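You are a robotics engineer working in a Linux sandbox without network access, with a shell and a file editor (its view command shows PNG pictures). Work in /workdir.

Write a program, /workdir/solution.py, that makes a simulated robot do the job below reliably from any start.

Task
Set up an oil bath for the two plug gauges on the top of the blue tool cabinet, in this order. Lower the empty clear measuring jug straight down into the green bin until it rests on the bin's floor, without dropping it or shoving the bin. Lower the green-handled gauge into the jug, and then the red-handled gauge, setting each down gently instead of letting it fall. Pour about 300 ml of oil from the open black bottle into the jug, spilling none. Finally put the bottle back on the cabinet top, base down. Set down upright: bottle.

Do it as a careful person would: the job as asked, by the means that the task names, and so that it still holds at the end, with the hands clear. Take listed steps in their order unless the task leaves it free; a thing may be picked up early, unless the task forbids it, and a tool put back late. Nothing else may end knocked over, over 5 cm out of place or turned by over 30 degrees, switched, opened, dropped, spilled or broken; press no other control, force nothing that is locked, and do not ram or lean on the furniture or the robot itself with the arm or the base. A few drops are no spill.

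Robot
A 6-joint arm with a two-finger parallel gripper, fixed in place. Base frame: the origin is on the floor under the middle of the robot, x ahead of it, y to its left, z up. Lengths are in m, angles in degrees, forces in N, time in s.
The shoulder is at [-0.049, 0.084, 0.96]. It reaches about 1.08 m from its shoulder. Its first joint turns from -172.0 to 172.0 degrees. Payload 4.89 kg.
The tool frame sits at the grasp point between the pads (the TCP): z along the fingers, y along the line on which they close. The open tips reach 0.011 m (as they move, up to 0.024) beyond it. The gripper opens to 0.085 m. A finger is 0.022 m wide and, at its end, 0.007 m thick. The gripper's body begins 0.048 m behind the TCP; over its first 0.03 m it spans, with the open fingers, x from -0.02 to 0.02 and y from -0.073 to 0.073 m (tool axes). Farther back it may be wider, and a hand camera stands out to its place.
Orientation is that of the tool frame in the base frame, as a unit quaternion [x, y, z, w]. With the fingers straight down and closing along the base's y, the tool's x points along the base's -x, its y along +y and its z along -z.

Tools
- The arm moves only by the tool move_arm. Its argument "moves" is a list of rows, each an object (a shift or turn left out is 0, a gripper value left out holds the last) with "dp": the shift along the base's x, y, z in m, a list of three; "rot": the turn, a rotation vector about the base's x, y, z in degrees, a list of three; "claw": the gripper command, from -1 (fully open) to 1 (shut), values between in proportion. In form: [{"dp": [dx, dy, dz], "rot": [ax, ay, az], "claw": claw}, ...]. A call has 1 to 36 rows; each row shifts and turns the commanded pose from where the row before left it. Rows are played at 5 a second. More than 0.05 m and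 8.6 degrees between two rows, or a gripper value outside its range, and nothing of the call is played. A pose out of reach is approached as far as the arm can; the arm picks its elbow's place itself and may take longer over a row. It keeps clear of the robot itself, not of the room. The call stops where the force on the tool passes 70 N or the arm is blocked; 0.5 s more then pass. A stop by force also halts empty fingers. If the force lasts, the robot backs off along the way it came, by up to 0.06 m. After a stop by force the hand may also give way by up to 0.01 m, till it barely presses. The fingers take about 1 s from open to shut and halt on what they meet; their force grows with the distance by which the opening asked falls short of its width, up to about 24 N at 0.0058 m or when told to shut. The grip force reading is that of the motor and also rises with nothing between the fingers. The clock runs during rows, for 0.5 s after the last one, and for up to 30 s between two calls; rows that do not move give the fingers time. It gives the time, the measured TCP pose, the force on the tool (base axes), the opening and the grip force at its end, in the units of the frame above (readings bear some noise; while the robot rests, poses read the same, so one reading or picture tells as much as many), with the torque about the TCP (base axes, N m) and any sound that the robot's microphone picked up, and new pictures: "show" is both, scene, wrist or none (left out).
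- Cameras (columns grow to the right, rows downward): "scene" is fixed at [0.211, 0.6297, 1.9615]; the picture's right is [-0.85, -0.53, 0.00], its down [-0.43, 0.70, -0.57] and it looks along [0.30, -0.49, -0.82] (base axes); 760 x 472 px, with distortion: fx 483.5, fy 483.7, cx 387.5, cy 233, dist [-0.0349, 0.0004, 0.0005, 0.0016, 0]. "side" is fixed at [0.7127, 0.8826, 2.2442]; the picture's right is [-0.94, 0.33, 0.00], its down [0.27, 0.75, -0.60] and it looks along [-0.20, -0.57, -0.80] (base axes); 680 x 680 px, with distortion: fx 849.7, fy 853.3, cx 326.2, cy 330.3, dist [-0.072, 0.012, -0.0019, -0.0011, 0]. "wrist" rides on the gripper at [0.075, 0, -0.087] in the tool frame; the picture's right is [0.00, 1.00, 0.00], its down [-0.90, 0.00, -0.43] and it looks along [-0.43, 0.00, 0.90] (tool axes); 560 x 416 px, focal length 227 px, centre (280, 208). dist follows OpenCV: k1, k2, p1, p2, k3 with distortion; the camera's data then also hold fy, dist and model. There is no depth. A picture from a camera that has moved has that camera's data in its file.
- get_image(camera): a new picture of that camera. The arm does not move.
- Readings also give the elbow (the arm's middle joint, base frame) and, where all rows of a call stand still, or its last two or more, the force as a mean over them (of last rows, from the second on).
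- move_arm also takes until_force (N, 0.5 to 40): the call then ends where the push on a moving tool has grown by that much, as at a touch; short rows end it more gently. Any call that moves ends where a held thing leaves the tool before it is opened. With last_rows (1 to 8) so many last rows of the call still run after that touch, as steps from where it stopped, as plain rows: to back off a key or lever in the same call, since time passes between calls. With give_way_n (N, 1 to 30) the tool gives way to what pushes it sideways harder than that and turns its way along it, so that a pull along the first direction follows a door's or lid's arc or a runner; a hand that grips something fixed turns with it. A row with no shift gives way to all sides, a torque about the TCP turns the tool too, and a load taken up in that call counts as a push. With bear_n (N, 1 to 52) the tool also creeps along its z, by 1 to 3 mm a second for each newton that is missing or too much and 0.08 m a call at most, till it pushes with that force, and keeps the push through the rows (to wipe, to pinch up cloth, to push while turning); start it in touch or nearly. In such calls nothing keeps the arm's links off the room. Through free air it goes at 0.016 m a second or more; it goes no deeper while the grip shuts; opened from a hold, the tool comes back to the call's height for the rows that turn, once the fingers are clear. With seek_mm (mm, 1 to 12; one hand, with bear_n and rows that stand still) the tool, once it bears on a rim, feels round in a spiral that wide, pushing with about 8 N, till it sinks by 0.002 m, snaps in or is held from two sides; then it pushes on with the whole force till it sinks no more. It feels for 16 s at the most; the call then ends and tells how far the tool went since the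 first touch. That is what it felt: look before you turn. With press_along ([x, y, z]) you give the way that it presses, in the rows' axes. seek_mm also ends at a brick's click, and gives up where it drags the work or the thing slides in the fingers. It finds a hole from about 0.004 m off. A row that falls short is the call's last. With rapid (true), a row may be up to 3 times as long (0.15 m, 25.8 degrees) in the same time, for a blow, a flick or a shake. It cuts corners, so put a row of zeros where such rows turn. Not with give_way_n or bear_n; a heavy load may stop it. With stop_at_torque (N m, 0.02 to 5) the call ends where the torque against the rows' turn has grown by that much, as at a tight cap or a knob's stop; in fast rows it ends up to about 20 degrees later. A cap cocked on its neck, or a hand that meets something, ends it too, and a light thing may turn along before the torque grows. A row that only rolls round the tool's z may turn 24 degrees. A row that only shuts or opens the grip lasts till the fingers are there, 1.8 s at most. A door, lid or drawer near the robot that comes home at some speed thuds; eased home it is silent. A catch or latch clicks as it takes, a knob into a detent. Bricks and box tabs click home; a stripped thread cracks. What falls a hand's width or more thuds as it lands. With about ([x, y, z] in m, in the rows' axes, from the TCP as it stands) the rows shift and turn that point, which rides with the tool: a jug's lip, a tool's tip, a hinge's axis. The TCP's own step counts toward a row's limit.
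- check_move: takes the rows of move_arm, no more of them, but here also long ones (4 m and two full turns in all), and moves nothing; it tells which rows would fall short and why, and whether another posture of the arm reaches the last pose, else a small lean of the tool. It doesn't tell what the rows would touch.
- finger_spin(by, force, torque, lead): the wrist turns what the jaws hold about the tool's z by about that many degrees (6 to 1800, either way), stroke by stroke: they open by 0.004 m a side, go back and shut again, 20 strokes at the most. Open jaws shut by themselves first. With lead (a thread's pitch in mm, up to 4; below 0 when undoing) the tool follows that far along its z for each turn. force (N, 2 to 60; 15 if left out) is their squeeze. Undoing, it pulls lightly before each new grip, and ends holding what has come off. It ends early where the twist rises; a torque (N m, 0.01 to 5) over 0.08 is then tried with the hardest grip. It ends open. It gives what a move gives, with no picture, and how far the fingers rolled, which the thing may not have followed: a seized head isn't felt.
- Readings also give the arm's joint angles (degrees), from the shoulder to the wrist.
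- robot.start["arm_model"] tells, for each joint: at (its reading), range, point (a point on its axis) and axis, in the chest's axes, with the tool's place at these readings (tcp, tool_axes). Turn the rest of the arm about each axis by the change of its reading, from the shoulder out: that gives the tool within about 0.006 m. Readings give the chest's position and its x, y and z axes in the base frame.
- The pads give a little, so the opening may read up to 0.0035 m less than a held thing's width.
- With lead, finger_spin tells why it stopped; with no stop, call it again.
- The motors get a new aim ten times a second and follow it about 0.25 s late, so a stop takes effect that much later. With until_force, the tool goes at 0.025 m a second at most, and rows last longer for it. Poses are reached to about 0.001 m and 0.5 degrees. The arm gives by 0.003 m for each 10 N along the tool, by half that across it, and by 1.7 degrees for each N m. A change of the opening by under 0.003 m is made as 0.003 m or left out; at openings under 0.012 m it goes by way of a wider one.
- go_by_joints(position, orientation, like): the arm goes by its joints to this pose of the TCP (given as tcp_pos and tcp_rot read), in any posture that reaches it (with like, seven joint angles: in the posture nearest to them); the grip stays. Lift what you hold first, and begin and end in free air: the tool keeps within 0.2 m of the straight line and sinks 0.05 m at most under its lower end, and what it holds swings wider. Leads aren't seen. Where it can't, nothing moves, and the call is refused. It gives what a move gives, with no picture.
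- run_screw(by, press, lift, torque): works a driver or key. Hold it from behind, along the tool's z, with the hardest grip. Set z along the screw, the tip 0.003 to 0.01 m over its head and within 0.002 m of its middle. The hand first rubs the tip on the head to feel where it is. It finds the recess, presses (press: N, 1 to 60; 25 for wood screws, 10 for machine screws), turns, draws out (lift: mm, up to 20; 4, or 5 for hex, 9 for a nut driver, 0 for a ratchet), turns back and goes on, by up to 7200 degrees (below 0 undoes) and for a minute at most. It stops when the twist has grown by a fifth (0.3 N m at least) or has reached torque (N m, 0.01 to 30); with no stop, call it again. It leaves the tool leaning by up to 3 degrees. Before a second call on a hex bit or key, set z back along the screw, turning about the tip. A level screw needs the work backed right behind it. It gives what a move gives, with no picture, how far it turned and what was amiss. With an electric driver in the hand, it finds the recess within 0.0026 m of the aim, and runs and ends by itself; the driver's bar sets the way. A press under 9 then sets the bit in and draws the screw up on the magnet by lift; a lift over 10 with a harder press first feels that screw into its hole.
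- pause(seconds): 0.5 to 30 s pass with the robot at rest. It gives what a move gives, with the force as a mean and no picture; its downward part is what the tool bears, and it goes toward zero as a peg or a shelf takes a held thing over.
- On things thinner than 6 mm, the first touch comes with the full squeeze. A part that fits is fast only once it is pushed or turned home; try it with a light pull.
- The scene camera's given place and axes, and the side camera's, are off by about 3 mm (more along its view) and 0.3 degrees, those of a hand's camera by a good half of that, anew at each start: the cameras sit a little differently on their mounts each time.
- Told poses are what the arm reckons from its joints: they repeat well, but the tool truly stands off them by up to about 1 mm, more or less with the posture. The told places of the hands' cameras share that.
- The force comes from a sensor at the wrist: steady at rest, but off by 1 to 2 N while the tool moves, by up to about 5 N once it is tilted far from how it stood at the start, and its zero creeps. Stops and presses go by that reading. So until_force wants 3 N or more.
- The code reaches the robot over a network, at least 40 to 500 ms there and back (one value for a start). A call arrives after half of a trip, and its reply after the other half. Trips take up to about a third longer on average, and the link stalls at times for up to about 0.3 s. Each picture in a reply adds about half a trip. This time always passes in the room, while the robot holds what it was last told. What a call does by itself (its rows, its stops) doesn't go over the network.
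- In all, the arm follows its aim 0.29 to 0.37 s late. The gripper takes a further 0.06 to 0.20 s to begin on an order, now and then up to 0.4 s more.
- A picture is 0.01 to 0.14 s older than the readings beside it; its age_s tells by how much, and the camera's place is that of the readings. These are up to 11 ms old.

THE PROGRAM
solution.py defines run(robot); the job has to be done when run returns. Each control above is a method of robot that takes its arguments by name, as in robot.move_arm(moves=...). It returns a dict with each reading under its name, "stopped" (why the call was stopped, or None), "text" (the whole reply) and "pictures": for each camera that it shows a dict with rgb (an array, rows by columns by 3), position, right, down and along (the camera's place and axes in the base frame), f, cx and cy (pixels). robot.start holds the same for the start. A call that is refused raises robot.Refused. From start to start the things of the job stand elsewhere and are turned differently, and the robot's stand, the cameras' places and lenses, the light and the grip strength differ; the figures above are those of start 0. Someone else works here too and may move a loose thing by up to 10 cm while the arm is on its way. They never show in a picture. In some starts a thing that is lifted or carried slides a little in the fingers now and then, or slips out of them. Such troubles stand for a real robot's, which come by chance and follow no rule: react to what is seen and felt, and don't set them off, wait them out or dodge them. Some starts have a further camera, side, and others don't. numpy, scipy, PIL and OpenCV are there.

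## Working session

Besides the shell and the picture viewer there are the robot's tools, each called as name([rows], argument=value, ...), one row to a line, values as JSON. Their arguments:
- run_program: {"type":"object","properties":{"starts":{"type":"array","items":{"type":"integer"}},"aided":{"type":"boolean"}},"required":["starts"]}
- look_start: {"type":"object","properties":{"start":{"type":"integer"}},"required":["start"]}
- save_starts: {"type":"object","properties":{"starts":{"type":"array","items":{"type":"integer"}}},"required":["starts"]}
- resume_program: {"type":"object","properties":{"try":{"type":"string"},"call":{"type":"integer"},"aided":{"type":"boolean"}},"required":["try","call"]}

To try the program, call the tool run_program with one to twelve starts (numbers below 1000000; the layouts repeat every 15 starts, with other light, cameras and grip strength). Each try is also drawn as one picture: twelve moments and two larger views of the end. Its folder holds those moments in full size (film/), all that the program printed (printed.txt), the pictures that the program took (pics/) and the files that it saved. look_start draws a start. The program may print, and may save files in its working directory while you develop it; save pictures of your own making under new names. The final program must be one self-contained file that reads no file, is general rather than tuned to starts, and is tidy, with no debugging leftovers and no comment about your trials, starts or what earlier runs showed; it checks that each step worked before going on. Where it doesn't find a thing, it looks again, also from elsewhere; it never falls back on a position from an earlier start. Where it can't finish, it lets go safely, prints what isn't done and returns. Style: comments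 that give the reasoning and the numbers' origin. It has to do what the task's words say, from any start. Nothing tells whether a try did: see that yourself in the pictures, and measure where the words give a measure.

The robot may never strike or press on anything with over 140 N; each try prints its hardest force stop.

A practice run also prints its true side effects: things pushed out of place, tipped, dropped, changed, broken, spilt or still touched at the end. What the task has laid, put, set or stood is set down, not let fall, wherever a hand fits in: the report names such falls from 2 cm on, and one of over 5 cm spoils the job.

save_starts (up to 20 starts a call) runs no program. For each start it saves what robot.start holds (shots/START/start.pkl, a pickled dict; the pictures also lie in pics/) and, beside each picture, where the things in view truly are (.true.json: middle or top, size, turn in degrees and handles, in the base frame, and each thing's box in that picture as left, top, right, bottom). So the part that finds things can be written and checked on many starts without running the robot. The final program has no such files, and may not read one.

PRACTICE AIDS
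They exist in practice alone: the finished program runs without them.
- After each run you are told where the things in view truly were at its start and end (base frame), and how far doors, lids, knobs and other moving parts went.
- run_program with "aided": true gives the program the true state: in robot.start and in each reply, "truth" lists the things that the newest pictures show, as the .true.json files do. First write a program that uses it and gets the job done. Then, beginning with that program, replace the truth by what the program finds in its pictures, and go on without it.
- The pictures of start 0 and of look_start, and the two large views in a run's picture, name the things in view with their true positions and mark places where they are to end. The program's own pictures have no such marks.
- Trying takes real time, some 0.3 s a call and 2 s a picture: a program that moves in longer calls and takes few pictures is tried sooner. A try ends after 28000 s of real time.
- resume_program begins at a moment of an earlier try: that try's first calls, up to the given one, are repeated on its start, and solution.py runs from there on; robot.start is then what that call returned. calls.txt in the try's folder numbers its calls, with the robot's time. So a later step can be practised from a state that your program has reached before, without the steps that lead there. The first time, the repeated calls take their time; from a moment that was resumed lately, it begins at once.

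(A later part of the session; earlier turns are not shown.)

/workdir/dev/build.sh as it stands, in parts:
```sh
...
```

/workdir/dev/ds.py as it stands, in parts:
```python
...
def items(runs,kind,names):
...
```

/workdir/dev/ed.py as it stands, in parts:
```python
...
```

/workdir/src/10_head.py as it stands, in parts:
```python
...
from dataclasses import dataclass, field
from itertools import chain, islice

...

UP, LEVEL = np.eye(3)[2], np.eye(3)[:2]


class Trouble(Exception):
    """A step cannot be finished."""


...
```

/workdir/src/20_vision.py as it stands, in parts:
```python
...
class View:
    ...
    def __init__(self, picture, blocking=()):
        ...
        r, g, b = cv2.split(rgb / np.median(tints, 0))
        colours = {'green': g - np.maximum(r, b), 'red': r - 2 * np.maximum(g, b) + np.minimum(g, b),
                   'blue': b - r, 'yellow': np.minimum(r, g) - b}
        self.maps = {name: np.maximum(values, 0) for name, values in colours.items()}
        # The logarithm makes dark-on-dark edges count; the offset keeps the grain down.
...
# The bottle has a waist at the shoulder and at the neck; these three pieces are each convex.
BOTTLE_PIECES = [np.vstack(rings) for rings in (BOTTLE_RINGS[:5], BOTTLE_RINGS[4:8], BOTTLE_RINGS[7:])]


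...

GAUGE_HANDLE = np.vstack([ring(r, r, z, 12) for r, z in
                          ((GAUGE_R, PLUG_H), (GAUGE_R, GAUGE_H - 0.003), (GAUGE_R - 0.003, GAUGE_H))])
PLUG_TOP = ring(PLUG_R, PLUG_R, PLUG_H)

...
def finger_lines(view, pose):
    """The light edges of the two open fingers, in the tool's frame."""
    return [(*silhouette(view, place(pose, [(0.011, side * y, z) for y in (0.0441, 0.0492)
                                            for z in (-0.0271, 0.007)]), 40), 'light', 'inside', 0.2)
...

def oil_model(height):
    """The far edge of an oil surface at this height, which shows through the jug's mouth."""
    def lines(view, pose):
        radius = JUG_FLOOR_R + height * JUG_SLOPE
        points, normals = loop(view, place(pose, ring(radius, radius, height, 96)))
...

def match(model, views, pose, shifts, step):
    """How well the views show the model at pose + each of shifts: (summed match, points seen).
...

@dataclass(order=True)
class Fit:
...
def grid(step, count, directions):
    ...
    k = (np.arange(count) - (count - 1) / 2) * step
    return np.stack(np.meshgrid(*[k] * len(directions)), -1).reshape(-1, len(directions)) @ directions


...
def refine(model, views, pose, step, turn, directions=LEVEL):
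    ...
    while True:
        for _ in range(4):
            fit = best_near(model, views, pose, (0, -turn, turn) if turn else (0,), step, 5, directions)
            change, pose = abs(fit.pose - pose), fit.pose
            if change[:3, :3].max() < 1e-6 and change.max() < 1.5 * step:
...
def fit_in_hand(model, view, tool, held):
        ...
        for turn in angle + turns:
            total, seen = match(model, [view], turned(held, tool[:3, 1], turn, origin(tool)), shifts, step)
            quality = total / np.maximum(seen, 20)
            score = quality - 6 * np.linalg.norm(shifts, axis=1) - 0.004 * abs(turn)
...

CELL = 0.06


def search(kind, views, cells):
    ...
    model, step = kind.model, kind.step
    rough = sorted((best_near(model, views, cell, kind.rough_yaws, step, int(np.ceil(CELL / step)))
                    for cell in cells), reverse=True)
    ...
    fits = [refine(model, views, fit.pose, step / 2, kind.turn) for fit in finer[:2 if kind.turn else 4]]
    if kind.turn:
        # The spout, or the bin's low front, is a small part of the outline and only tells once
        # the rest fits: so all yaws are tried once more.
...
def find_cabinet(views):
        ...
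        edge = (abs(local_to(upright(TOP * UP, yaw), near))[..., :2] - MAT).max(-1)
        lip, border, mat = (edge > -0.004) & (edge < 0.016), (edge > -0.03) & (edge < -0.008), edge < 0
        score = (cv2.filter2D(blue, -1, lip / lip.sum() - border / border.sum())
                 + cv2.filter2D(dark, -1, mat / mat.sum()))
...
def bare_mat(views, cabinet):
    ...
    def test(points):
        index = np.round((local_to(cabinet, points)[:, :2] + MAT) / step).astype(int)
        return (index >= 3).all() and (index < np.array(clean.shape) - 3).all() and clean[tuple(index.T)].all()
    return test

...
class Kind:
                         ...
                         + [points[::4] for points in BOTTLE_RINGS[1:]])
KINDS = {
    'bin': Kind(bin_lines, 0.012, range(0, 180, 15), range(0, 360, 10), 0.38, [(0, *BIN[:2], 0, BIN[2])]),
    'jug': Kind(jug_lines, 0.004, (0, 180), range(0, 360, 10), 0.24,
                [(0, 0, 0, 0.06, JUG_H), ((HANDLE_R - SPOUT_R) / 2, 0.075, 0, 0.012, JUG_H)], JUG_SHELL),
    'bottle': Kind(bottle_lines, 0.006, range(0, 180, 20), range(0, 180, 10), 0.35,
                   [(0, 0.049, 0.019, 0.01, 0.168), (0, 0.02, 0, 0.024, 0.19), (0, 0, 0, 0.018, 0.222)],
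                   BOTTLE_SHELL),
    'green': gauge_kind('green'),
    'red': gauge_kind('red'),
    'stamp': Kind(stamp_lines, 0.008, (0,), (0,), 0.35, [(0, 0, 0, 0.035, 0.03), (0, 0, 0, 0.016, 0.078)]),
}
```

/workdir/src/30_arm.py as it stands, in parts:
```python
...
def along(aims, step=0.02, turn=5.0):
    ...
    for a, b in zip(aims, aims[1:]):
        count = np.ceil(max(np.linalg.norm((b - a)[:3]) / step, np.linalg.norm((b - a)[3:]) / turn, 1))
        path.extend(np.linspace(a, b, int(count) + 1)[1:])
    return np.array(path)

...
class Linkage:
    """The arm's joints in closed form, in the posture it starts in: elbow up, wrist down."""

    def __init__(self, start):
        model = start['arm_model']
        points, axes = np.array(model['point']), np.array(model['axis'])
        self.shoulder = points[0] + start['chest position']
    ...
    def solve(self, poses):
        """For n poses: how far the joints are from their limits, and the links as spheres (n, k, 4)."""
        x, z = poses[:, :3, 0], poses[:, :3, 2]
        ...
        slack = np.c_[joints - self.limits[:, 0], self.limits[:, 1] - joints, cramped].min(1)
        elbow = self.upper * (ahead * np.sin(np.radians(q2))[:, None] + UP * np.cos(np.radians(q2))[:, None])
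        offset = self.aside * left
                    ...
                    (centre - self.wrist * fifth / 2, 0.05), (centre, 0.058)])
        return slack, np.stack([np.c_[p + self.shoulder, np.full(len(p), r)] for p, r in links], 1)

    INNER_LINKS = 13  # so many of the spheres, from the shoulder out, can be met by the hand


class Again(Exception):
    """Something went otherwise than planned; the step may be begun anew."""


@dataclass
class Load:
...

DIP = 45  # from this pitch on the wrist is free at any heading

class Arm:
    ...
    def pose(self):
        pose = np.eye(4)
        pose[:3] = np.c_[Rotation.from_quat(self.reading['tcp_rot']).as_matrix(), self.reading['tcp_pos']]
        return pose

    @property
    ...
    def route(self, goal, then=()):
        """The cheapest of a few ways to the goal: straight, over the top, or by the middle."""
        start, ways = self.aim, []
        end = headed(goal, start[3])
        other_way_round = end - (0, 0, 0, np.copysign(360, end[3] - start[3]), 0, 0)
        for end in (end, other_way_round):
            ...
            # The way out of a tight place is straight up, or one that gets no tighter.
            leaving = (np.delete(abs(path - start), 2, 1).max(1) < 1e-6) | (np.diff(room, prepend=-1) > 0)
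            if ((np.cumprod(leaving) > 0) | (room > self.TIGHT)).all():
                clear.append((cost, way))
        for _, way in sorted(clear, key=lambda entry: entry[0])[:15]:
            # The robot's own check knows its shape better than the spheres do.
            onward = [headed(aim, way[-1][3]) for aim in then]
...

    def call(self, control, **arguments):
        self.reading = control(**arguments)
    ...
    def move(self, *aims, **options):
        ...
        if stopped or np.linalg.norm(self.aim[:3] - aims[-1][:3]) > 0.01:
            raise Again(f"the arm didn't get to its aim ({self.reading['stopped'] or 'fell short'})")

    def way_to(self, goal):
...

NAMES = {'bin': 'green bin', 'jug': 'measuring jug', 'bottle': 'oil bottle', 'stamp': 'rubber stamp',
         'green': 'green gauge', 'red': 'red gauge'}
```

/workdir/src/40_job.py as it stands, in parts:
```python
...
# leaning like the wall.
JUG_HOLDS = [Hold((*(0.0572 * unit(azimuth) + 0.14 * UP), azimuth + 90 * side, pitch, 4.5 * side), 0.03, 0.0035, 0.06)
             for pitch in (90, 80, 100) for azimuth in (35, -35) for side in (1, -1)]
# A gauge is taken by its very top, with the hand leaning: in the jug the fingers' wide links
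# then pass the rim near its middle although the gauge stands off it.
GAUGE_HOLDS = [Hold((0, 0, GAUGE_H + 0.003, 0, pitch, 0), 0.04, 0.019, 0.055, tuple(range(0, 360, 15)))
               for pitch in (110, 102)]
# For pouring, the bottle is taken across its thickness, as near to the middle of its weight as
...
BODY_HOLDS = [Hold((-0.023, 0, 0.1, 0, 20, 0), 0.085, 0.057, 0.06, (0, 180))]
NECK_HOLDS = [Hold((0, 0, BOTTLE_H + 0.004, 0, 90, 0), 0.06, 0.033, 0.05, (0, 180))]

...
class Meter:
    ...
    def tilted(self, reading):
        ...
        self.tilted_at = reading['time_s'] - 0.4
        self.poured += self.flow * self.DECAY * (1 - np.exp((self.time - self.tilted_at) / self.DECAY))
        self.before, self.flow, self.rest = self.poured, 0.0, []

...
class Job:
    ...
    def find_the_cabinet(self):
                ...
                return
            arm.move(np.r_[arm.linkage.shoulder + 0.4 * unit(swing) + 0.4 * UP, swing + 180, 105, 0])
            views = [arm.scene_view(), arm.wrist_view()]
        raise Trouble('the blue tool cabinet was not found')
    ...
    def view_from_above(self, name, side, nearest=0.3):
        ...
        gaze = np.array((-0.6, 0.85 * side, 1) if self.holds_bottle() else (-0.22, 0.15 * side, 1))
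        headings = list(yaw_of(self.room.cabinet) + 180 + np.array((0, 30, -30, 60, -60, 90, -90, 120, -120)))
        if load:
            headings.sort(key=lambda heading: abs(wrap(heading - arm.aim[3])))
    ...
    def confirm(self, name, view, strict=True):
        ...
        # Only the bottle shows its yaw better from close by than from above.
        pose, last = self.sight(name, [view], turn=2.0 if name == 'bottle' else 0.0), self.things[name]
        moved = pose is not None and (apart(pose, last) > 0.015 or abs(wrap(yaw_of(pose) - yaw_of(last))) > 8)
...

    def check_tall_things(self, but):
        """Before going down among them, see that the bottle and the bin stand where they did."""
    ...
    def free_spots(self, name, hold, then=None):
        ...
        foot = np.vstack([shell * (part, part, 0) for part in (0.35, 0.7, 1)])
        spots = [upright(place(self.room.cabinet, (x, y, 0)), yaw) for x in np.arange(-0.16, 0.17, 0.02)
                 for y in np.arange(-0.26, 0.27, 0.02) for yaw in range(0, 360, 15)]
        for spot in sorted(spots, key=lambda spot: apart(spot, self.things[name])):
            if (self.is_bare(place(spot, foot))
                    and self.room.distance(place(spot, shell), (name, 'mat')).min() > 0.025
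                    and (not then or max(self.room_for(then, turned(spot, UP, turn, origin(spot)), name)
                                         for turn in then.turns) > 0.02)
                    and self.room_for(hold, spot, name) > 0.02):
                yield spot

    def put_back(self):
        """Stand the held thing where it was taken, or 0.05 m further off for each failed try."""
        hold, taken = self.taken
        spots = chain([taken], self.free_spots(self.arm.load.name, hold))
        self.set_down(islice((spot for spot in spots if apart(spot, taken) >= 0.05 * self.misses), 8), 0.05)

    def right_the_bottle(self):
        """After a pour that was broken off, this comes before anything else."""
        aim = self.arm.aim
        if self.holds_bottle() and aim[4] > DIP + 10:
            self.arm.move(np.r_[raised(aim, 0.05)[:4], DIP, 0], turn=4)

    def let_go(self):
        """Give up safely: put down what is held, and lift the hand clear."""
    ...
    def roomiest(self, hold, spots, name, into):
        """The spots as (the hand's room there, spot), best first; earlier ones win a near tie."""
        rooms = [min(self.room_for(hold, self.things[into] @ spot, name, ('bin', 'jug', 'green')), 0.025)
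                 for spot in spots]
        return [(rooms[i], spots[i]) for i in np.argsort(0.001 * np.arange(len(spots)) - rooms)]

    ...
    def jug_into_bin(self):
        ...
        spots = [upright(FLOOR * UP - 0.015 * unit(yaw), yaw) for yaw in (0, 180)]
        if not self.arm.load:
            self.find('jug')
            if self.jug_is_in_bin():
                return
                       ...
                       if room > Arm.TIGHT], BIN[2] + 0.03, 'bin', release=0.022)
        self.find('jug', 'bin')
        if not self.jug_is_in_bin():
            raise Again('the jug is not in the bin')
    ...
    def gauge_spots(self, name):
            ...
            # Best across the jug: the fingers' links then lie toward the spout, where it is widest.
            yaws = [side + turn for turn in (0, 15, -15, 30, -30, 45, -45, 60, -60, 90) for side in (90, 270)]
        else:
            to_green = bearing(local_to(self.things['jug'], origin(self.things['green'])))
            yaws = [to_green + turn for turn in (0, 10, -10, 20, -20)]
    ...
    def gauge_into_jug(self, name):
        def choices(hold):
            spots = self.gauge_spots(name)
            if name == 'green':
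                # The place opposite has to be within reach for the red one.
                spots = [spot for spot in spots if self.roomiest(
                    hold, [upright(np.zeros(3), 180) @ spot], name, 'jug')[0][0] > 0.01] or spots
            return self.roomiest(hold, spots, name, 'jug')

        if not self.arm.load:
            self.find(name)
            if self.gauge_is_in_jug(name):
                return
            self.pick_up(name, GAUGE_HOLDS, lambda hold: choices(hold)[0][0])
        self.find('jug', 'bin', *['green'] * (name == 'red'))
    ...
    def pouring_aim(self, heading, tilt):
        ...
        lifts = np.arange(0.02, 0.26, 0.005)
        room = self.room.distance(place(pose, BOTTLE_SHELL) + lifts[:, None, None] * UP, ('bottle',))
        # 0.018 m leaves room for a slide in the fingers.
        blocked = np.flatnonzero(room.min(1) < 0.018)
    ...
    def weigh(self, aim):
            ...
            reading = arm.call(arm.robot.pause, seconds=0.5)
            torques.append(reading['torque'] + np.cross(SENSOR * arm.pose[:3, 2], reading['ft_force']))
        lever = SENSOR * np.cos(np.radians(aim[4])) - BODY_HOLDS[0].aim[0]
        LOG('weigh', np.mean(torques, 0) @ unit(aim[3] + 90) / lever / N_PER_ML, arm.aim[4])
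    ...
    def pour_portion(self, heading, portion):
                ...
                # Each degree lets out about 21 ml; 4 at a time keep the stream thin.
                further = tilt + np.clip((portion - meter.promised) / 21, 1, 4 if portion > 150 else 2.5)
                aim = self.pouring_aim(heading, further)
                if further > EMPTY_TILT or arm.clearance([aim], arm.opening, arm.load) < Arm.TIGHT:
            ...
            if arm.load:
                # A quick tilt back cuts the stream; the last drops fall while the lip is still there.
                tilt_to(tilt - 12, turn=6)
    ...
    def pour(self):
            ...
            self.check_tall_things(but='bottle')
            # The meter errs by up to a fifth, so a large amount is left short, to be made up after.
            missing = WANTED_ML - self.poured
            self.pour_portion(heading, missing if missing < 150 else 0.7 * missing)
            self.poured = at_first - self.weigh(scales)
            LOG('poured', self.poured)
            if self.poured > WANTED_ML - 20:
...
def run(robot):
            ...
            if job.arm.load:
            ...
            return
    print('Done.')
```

```bash
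cd /workdir; cat > dev/e50.py <<'EOF'
import sys; sys.path.insert(0,'dev')
from ed import *

# ---- head
sub(H,"""UP, LEVEL = np.eye(3)[2], np.eye(3)[:2]


class Trouble(Exception):
    \"\"\"A step cannot be finished.\"\"\"
""","""NAMES = {'bin': 'green bin', 'jug': 'measuring jug', 'bottle': 'oil bottle',
         'green': 'green gauge', 'red': 'red gauge', 'stamp': 'rubber stamp'}
UP, LEVEL = np.eye(3)[2], np.eye(3)[:2]


class Again(Exception):
    \"\"\"Something went otherwise than planned; the step may be begun anew.\"\"\"


class Trouble(Exception):
    \"\"\"A step cannot be finished.\"\"\"
""")
sub(A,"""class Again(Exception):
    \"\"\"Something went otherwise than planned; the step may be begun anew.\"\"\"


""","")
s=open(A).read(); open(A,'w').write(s[:s.index("\n\nNAMES = {")])

# ---- vision
sub(V,"""        colours = {'green': g - np.maximum(r, b), 'red': r - 2 * np.maximum(g, b) + np.minimum(g, b),
                   'blue': b - r, 'yellow': np.minimum(r, g) - b}
""","""        colours = {'green': g - np.maximum(r, b), 'blue': b - r, 'yellow': np.minimum(r, g) - b,
                   'red': r - np.maximum(g, b) - abs(g - b)}  # the last term keeps wood out
""")
sub(V,"""BOTTLE_PIECES = [np.vstack(rings) for rings in (BOTTLE_RINGS[:5], BOTTLE_RINGS[4:8], BOTTLE_RINGS[7:])]
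""","""BOTTLE_PIECES = [np.vstack(BOTTLE_RINGS[first:last]) for first, last in ((0, 5), (4, 8), (7, 9))]
""")
sub(V,"""GAUGE_HANDLE = np.vstack([ring(r, r, z, 12) for r, z in
                          ((GAUGE_R, PLUG_H), (GAUGE_R, GAUGE_H - 0.003), (GAUGE_R - 0.003, GAUGE_H))])
""","""GAUGE_HANDLE = np.vstack([ring(r, r, z, 12) for r, z in (
    (GAUGE_R, PLUG_H), (GAUGE_R, GAUGE_H - 0.003), (GAUGE_R - 0.003, GAUGE_H))])
""")
between(V,"    return [(*silhouette(view, place(pose, [(0.011, side","\n\n\ndef oil_model",
"""    edges = [[(0.011, side * y, z) for y in (0.0441, 0.0492) for z in (-0.0271, 0.007)]
             for side in (1, -1)]
    return [(*silhouette(view, place(pose, edge), 40), 'light', 'inside', 0.2) for edge in edges]""")
between(V,"def match(model, views, pose, shifts, step):","@dataclass(order=True)",
'''def edge_strength(view, name, kind, blur, pixels, reach):
    """How strongly a line of this kind shows at pixels; reach leads from there to its outside."""
    def at(offset):
        return view.sample(name, blur, pixels + offset)

    inner, outer = at(-reach), at(reach)
    if kind == 'inside':
        return inner - outer
    jump, crest = abs(inner - outer), at(0) - (inner + outer) / 2
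    if kind == 'ridge':
        return np.maximum(crest - jump / 4, 0)
    # Black and glossy: its edge may be darker or brighter than what lies behind, but it is even
    # along its length, and within it is dark (4.9 is the logarithm of a mid grey).
    lengthways = reach[:, ::-1] * np.float32((1, -1))
    uneven = abs(at(lengthways) - at(-lengthways))
    return (np.maximum(jump, 2 * crest) - uneven) * ((4.9 - at(-2 * reach)) / 0.4).clip(0, 1)


def match(model, views, pose, shifts, step):
    """How well the views show the model at pose + each of shifts: (summed match, points seen).

    A point's match lies between -1 and 1.  `step`, the spacing of the shifts, sets how far from
    a line the picture is sampled.
    """
    total, seen = np.zeros(len(shifts)), np.zeros(len(shifts))
    for view in views:
        step_px = step * view.pixels_per_m(place(pose, (0, 0, 0.1)))
        blur = max(0.7, round(0.6 * step_px) / 2)
        for points, normals, name, kind, contrast in model(view, pose):
            if not len(points):
                continue
            reach = normals * np.float32(max(1.7 if kind == 'ridge' else 1.3, 0.7 * step_px))
            pixels = view.project(points + shifts[:, None])
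            strength = edge_strength(view, name, kind, blur, pixels, reach)
            shown = view.shows(pixels)
            total += (shown * strength / (abs(strength) + contrast)).sum(1)
            seen += shown.sum(1)
    return total, seen


''')
sub(V,"""    return np.stack(np.meshgrid(*[k] * len(directions)), -1).reshape(-1, len(directions)) @ directions
""","""    return np.stack([part.ravel() for part in np.meshgrid(*[k] * len(directions))], 1) @ directions
""")
sub(V,"""        for _ in range(4):
            fit = best_near(model, views, pose, (0, -turn, turn) if turn else (0,), step, 5, directions)
""","""        angles = (0, -turn, turn) if turn else (0,)
        for _ in range(4):
            fit = best_near(model, views, pose, angles, step, 5, directions)
""")
sub(V,"""            total, seen = match(model, [view], turned(held, tool[:3, 1], turn, origin(tool)), shifts, step)
""","""            pose = turned(held, tool[:3, 1], turn, origin(tool))
            total, seen = match(model, [view], pose, shifts, step)
""")
sub(V,"CELL = 0.06\n","CELL = 0.06  # over such a square a thing's outline in the picture hardly changes\n")
between(V,"    rough = sorted((best_near(model, views, cell","    if kind.turn:\n        # The spout",
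"""    count = int(np.ceil(CELL / step))
    rough = [best_near(model, views, cell, kind.rough_yaws, step, count) for cell in cells]
    finer = [best_near(model, views, fit.pose, kind.yaws, step / 2, 7) for fit in nlargest(5, rough)]
    fits = [refine(model, views, fit.pose, step / 2, kind.turn)
            for fit in nlargest(2 if kind.turn else 4, finer)]
""".replace("""    finer = [best_near(model, views, fit.pose, kind.yaws, step / 2, 7) for fit in nlargest(5, rough)]
""","""    finer = [best_near(model, views, fit.pose, kind.yaws, step / 2, 7)
             for fit in nlargest(5, rough)]
"""))
sub(H,"from itertools import","from heapq import nlargest\nfrom itertools import")
sub(V,"""        lip, border, mat = (edge > -0.004) & (edge < 0.016), (edge > -0.03) & (edge < -0.008), edge < 0
""","""        lip, border, mat = abs(edge - 0.006) < 0.01, abs(edge + 0.019) < 0.011, edge < 0
""")
sub(V,"""        return (index >= 3).all() and (index < np.array(clean.shape) - 3).all() and clean[tuple(index.T)].all()
""","""        on_mat = ((index >= 3) & (index + 3 < clean.shape)).all()
        return on_mat and clean[tuple(index.T)].all()
""")
between(V,"KINDS = {","\n}\n","""KINDS = {
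    'bin': Kind(bin_lines, 0.012, range(0, 180, 15), range(0, 360, 10), 0.38,
                [(0, *BIN[:2], 0, BIN[2])]),
    'jug': Kind(jug_lines, 0.004, (0, 180), range(0, 360, 10), 0.24,
                [(0, 0, 0, 0.06, JUG_H), ((HANDLE_R - SPOUT_R) / 2, 0.075, 0, 0.012, JUG_H)],
                JUG_SHELL),
    'bottle': Kind(bottle_lines, 0.006, range(0, 180, 20), range(0, 180, 10), 0.35,
                   [(0, 0.049, 0.019, 0.01, 0.168), (0, 0.02, 0, 0.024, 0.19),
                    (0, 0, 0, 0.018, 0.222)], BOTTLE_SHELL),
    'green': gauge_kind('green'),
    'red': gauge_kind('red'),
    'stamp': Kind(stamp_lines, 0.008, (0,), (0,), 0.35,
                  [(0, 0, 0, 0.035, 0.03), (0, 0, 0, 0.016, 0.078)]),""")

# ---- arm
sub(A,"""        count = np.ceil(max(np.linalg.norm((b - a)[:3]) / step, np.linalg.norm((b - a)[3:]) / turn, 1))
        path.extend(np.linspace(a, b, int(count) + 1)[1:])
""","""        count = max(np.linalg.norm((b - a)[:3]) / step, np.linalg.norm((b - a)[3:]) / turn, 1)
        path.extend(np.linspace(a, b, int(np.ceil(count)) + 1)[1:])
""")
sub(A,'''"""For n poses: how far the joints are from their limits, and the links as spheres (n, k, 4)."""''',
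 '''"""For n poses: the joints' least slack to their limits, and the links as spheres."""''')
between(A,"        elbow = self.upper * (ahead","        return slack, np.stack",
"""        lean = np.radians(q2)[:, None]
        elbow, offset = self.upper * (ahead * np.sin(lean) + UP * np.cos(lean)), self.aside * left
        # The links' thicknesses are as the pictures show them.
        links = [(0 * elbow, 0.08), (offset, 0.08),
                 *[(offset + t * elbow, 0.06) for t in np.linspace(0.2, 1, 5)],
                 *[(elbow + t * (wrist - elbow), 0.055 - 0.012 * t) for t in np.linspace(0, 0.8, 6)],
                 (wrist - 0.01 * left, 0.055), (wrist + offset / 2, 0.05), (wrist + offset, 0.058),
                 (centre - self.wrist * fifth / 2, 0.05), (centre, 0.058)]
""".replace("""*[(elbow + t * (wrist - elbow), 0.055 - 0.012 * t) for t in np.linspace(0, 0.8, 6)],""","""*[(elbow + t * (wrist - elbow), 0.055 - 0.012 * t) for t in np.arange(6) * 0.16],"""))
sub(A,"""

    INNER_LINKS = 13  # so many of the spheres, from the shoulder out, can be met by the hand
""","\n")
sub(A,'''elbow up, wrist down."""

''','''elbow up, wrist down."""

    INNER_LINKS = 13  # so many of its spheres, from the shoulder out, can be met by the hand

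''')
sub(A,"""        pose[:3] = np.c_[Rotation.from_quat(self.reading['tcp_rot']).as_matrix(), self.reading['tcp_pos']]
        return pose
""","""        pose[:3, :3] = Rotation.from_quat(self.reading['tcp_rot']).as_matrix()
        return shifted(pose, self.reading['tcp_pos'])
""")
sub(A,"""            leaving = (np.delete(abs(path - start), 2, 1).max(1) < 1e-6) | (np.diff(room, prepend=-1) > 0)
            if ((np.cumprod(leaving) > 0) | (room > self.TIGHT)).all():
""","""            rising = np.delete(abs(path - start), 2, 1).max(1) < 1e-6
            leaving = np.logical_and.accumulate(rising | (np.diff(room, prepend=-1) > 0))
            if (leaving | (room > self.TIGHT)).all():
""")
between(A,"            # The robot's own check knows its shape","    def call(self, control",
'''            if self.in_reach(way + [headed(aim, way[-1][3]) for aim in then]):
                return way
        return None

    def in_reach(self, aims):
        """The robot's own check knows its shape better than the spheres do."""
        rows = rows_through(tool_poses(along(aims, 0.2, 30)))
        return len(rows) <= 36 and 'row is in reach' in self.robot.check_move(moves=rows)['text']

'''.replace("""        return len(rows) <= 36 and 'row is in reach' in self.robot.check_move(moves=rows)['text']
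""","""        if len(rows) > 36:
            return False
        return 'every row is in reach' in self.robot.check_move(moves=rows)['text']
"""))
sub(A,"""            raise Again(f"the arm didn't get to its aim ({self.reading['stopped'] or 'fell short'})")
""","""            raise Again(f"the arm didn't get there ({self.reading['stopped'] or 'it fell short'})")
""")
sub(A,"DIP = 45  # from this pitch on the wrist is free at any heading","DIP = 45  # from this pitch on the wrist is free at any heading; a full bottle runs from about 55")
sub(A,'''"""The cheapest of a few ways to the goal: straight, over the top, or by the middle."""''',
'''"""The cheapest of a few ways to the goal: straight, over the top, or by the middle.

        The aims `then` have to be in reach from its end.  None if there is no such way.
        """''')

# ---- job
between(J,"JUG_HOLDS = [","# A gauge is taken","""JUG_HOLDS = [Hold((*(0.0572 * unit(azimuth) + 0.14 * UP), azimuth + 90 * side, pitch, 4.5 * side),
                  0.03, 0.0035, 0.06)
             for pitch in (90, 80, 100) for azimuth in (35, -35) for side in (1, -1)]
""")
sub(J,"""GAUGE_HOLDS = [Hold((0, 0, GAUGE_H + 0.003, 0, pitch, 0), 0.04, 0.019, 0.055, tuple(range(0, 360, 15)))
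""","""GAUGE_HOLDS = [Hold((0, 0, GAUGE_H + 0.003, 0, pitch, 0), 0.04, 0.019, 0.055, range(0, 360, 15))
""")
sub(J,"NECK_HOLDS = [","# To move it out of a corner, it is taken from above by its neck.\nNECK_HOLDS = [")
sub(J,"""        self.poured += self.flow * self.DECAY * (1 - np.exp((self.time - self.tilted_at) / self.DECAY))
""","""        decayed = 1 - np.exp((self.time - self.tilted_at) / self.DECAY)
        self.poured += self.flow * self.DECAY * decayed
""")
sub(J,"""            arm.move(np.r_[arm.linkage.shoulder + 0.4 * unit(swing) + 0.4 * UP, swing + 180, 105, 0])
""","""            # The arm may be hiding it: swing aside, high over everything, and look from there.
            lookout = arm.linkage.shoulder + 0.4 * unit(swing) + 0.4 * UP
            arm.move(np.r_[lookout, swing + 180, 105, 0])
""")
sub(J,"""        headings = list(yaw_of(self.room.cabinet) + 180 + np.array((0, 30, -30, 60, -60, 90, -90, 120, -120)))
""","""        headings = [yaw_of(self.room.cabinet) + 180 + turn
                    for turn in sorted(range(120, -121, -30), key=abs)]
""")
between(J,"        pose, last = self.sight(name, [view], turn=2.0","    def check_tall_things",
"""        pose = self.sight(name, [view], turn=2.0 if name == 'bottle' else 0.0)
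        last = self.things[name]
        if pose is None:
            if strict:
                raise Again(f'the {NAMES[name]} is not where it was')
        elif apart(pose, last) > 0.015 or abs(wrap(yaw_of(pose) - yaw_of(last))) > 8:
            self.things[name] = pose
            raise Again(f'the {NAMES[name]} has been moved')
        elif strict:
            # Seen end-on, the bottle's distance is up to 8 mm out: the look from above counts too.
            share = 0.5 if name == 'bottle' else 0.0
            self.things[name] = shifted(pose, share * (origin(last) - origin(pose)))

""")
between(J,"        spots = [upright(place(self.room.cabinet, (x, y, 0)), yaw) for x","    def right_the_bottle",
'''        spots = [upright(place(self.room.cabinet, (x, y, 0)), yaw)
                 for x in np.arange(-0.16, 0.17, 0.02) for y in np.arange(-0.26, 0.27, 0.02)
                 for yaw in range(0, 360, 15)]

        def can_take(way, spot):
            return any(self.room_for(way, turned(spot, UP, turn, origin(spot)), name) > 0.02
                       for turn in way.turns)

        for spot in sorted(spots, key=lambda spot: apart(spot, self.things[name])):
            if (self.is_bare(place(spot, foot))
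                    and self.room.distance(place(spot, shell), (name, 'mat')).min() > 0.025
                    and (not then or can_take(then, spot))
                    and self.room_for(hold, spot, name) > 0.02):
                yield spot

    def put_back(self):
        """Stand the held thing where it was taken, or 0.05 m further off for each failed try."""
        hold, taken = self.taken
        spots = (spot for spot in chain([taken], self.free_spots(self.arm.load.name, hold))
                 if apart(spot, taken) >= 0.05 * self.misses)
        self.set_down(islice(spots, 8), 0.05)

''')
sub(J,"""        rooms = [min(self.room_for(hold, self.things[into] @ spot, name, ('bin', 'jug', 'green')), 0.025)
                 for spot in spots]
""","""        inside = ('bin', 'jug', 'green')
        rooms = [min(self.room_for(hold, self.things[into] @ spot, name, inside), 0.025)
                 for spot in spots]
""")
between(J,"        if not self.arm.load:\n            self.find('jug')\n","        self.find('jug', 'bin')\n        if not self.jug_is_in_bin",
"""
        def choices(hold):
            return self.roomiest(hold, spots, 'jug', 'bin')

        if not self.arm.load:
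            self.find('jug')
            if self.jug_is_in_bin():
                return
            self.pick_up('jug', JUG_HOLDS, lambda hold: choices(hold)[0][0])
        self.find('bin')
        self.set_down([spot for room, spot in choices(self.taken[0]) if room > Arm.TIGHT],
                      BIN[2] + 0.03, 'bin', release=0.022)
""")
sub(J,"""            yaws = [side + turn for turn in (0, 15, -15, 30, -30, 45, -45, 60, -60, 90) for side in (90, 270)]
""","""            yaws = [side + turn for turn in (0, 15, -15, 30, -30, 45, -45, 60, -60, 90)
                    for side in (90, 270)]
""")
sub(J,"""        room = self.room.distance(place(pose, BOTTLE_SHELL) + lifts[:, None, None] * UP, ('bottle',))
""","""        shells = place(pose, BOTTLE_SHELL) + lifts[:, None, None] * UP
        room = self.room.distance(shells, ('bottle',))
""")
sub(J,"""            torques.append(reading['torque'] + np.cross(SENSOR * arm.pose[:3, 2], reading['ft_force']))
""","""            to_tcp = SENSOR * arm.pose[:3, 2]
            torques.append(reading['torque'] + np.cross(to_tcp, reading['ft_force']))
""")
sub(J,"""                further = tilt + np.clip((portion - meter.promised) / 21, 1, 4 if portion > 150 else 2.5)
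""","""                most = 4 if portion > 150 else 2.5
                further = tilt + np.clip((portion - meter.promised) / 21, 1, most)
""")
sub(J,"# A quick tilt back cuts the stream; the last drops fall while the lip is still there.","# A quick tilt back cuts the stream; the lip stays over the jug for the last drops.")
sub(J,"""            # The meter errs by up to a fifth, so a large amount is left short, to be made up after.
            missing = WANTED_ML - self.poured
            self.pour_portion(heading, missing if missing < 150 else 0.7 * missing)
""","""            # The meter errs by up to a fifth, so a large amount is left short, to be made up after.
            # Some 10 ml more run out while the bottle is being righted.
            missing = WANTED_ML - self.poured
            self.pour_portion(heading, missing - 10 if missing < 150 else 0.7 * missing)
""")
sub(J,"""                print(f'The {NAMES[job.arm.load.name]} is still held: there was no safe place for it.')
""","""                print(f'The {NAMES[job.arm.load.name]} is still held, for want of a safe place.')
""")
EOF
python dev/e50.py && awk 'length>100 {print FILENAME":"FNR": "$0}' src/*.py | cut -c5-; bash dev/build.sh; head -20 dev/common.py; python dev/t7.py 2>&1 | tail -16
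```

```text
import sys,os,pickle,json,glob,time,numpy as np,cv2
sys.path.insert(0,'/workdir/dev')
def LOG(*a): pass
for f in sorted(glob.glob('/workdir/src/*.py')): exec(compile(open(f).read(),f,'exec'))
def truth_spots(things):
    S={}
    for t in things:
        n=t['name']; c=t.get('centre') or t.get('top'); y=t.get('yaw',0); z=t.get('foot_top_z',[TOP])[0]
        if n=='measuring jug': p=np.array(c)-0.015*unit(y); S['jug']=upright((p[0],p[1],z),y)
        for nm,k,dy in (('parts bin','bin',-90),('motor oil bottle','bottle',0),('green plug gauge','green',0),('red plug gauge','red',0),('tool cabinet top','cabinet',90),('rubber stamp','stamp',0),('ink pad','pad',0),('lid','lid',0)):
            if n==nm: S[k]=upright((c[0],c[1],z),y+dy)
    return S
def shot_truth(s):
    S={}
    for f in glob.glob(f'/workdir/shots/{s}/pics/*.true.json'): S.update(truth_spots(json.load(open(f))['things']))
    return S
PER={'jug':360,'bin':360,'bottle':180,'green':1,'red':1,'cabinet':360,'stamp':1}
def err(k,p,t):
    d=(origin(p)-origin(t))*1e3; P=PER[k]
    return '%s(%+.1f %+.1f %+.1f)'%(k[:3],d[0],d[1],(yaw_of(p)-yaw_of(t)+P/2)%P-P/2)
0 | [ 0.56 -0.11] | bottle 0.014 [0.5 0.1] h-23 | pour 255 | 1.7
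1 | [ 0.59 -0.13] | bottle 0.026 [0.45 0.16] h-75 | pour 0 | 1.2
2 | [ 0.64 -0.14] | bottle -0.018 [0.56 0.09] h134 | 0.2
3 | [ 0.61 -0.15] | bottle -0.022 [ 0.65 -0.03] h1 | 0.2
4 | [ 0.64 -0.13] | bottle 0.024 [0.47 0.18] h193 | pour 255 | 1.2
5 | [ 0.57 -0.2 ] | bottle 0.036 [0.46 0.09] h199 | pour 0 | 1.1
6 | [ 0.67 -0.2 ] | bottle 0.008 [ 0.47 -0.09] h-41 | 0.2
7 | [ 0.6  -0.13] | bottle -0.007 [0.49 0.05] h-37 | 0.2
8 | [ 0.57 -0.21] | bottle 0.003 [ 0.53 -0.04] h-9 | 0.2
9 | [ 0.71 -0.11] | bottle 0.019 [0.49 0.16] h199 | pour 15 | 0.6
10 | [ 0.6  -0.09] | bottle -0.002 [0.51 0.07] h-0 | 0.1
11 | [ 0.55 -0.13] | bottle 0.019 [0.44 0.1 ] h156 | pour 0 | 0.7
12 | [ 0.46 -0.13] | bottle 0.011 [0.43 0.04] h240 | pour 255 | 0.7
13 | [ 0.66 -0.05] | bottle 0.006 [0.45 0.02] h-85 | 0.1
14 | [0.55 0.44] | bottle 0.017 [0.34 0.46] h-46 | pour 315 | 1.4
```

```bash
cd /workdir; python - <<'EOF'
import sys; sys.path.insert(0,'dev')
from ed import *
sub(A,"DIP = 45  # from this pitch on the wrist is free at any heading; a full bottle runs from about 55","DIP = 45  # from this pitch on the wrist is free at any heading; the bottle then leans by only 25")
EOF
cat > dev/t50.py <<'EOF'
# old and new vision code give the same fits
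import glob,pickle,numpy as np
def ns(d):
    g={'LOG':lambda *a:None,'__name__':'__main__'}
    for f in sorted(glob.glob(d+'/*.py')): exec(compile(open(f).read(),f,'exec'),g)
    return g
O,N=ns('dev/src_023'),ns('src')
for s in (0,7,14):
    d=pickle.load(open(f'shots/{s}/start.pkl','rb')); out=[]
    for g in (O,N):
        v=[g['View'](p) for c,p in d['pictures'].items() if c!='wrist']; cab=g['find_cabinet'](v)
        r=[cab.pose]+[g['search'](g['KINDS'][k],v,g['cells_near'](cab.pose,3,5)).pose for k in ('bin','jug','bottle','red')]
        b=g['bare_mat'](v,cab.pose); r.append(np.array([[b(g['place'](cab.pose,[(x,y,0)])) for x in np.arange(-.25,.25,.01)] for y in np.arange(-.35,.35,.01)],float))
        out.append(r)
    print(s,[float(abs(a-b).max()) for a,b in zip(*out)])
EOF
python dev/t50.py; bash dev/build.sh
```

```text
0 [0.0, 0.0, 0.0, 0.0, 0.0, 0.0]
7 [0.0, 0.0, 0.0, 0.0, 0.0, 0.0]
14 [0.0, 0.0, 0.0, 0.0, 0.0, 0.0]
```

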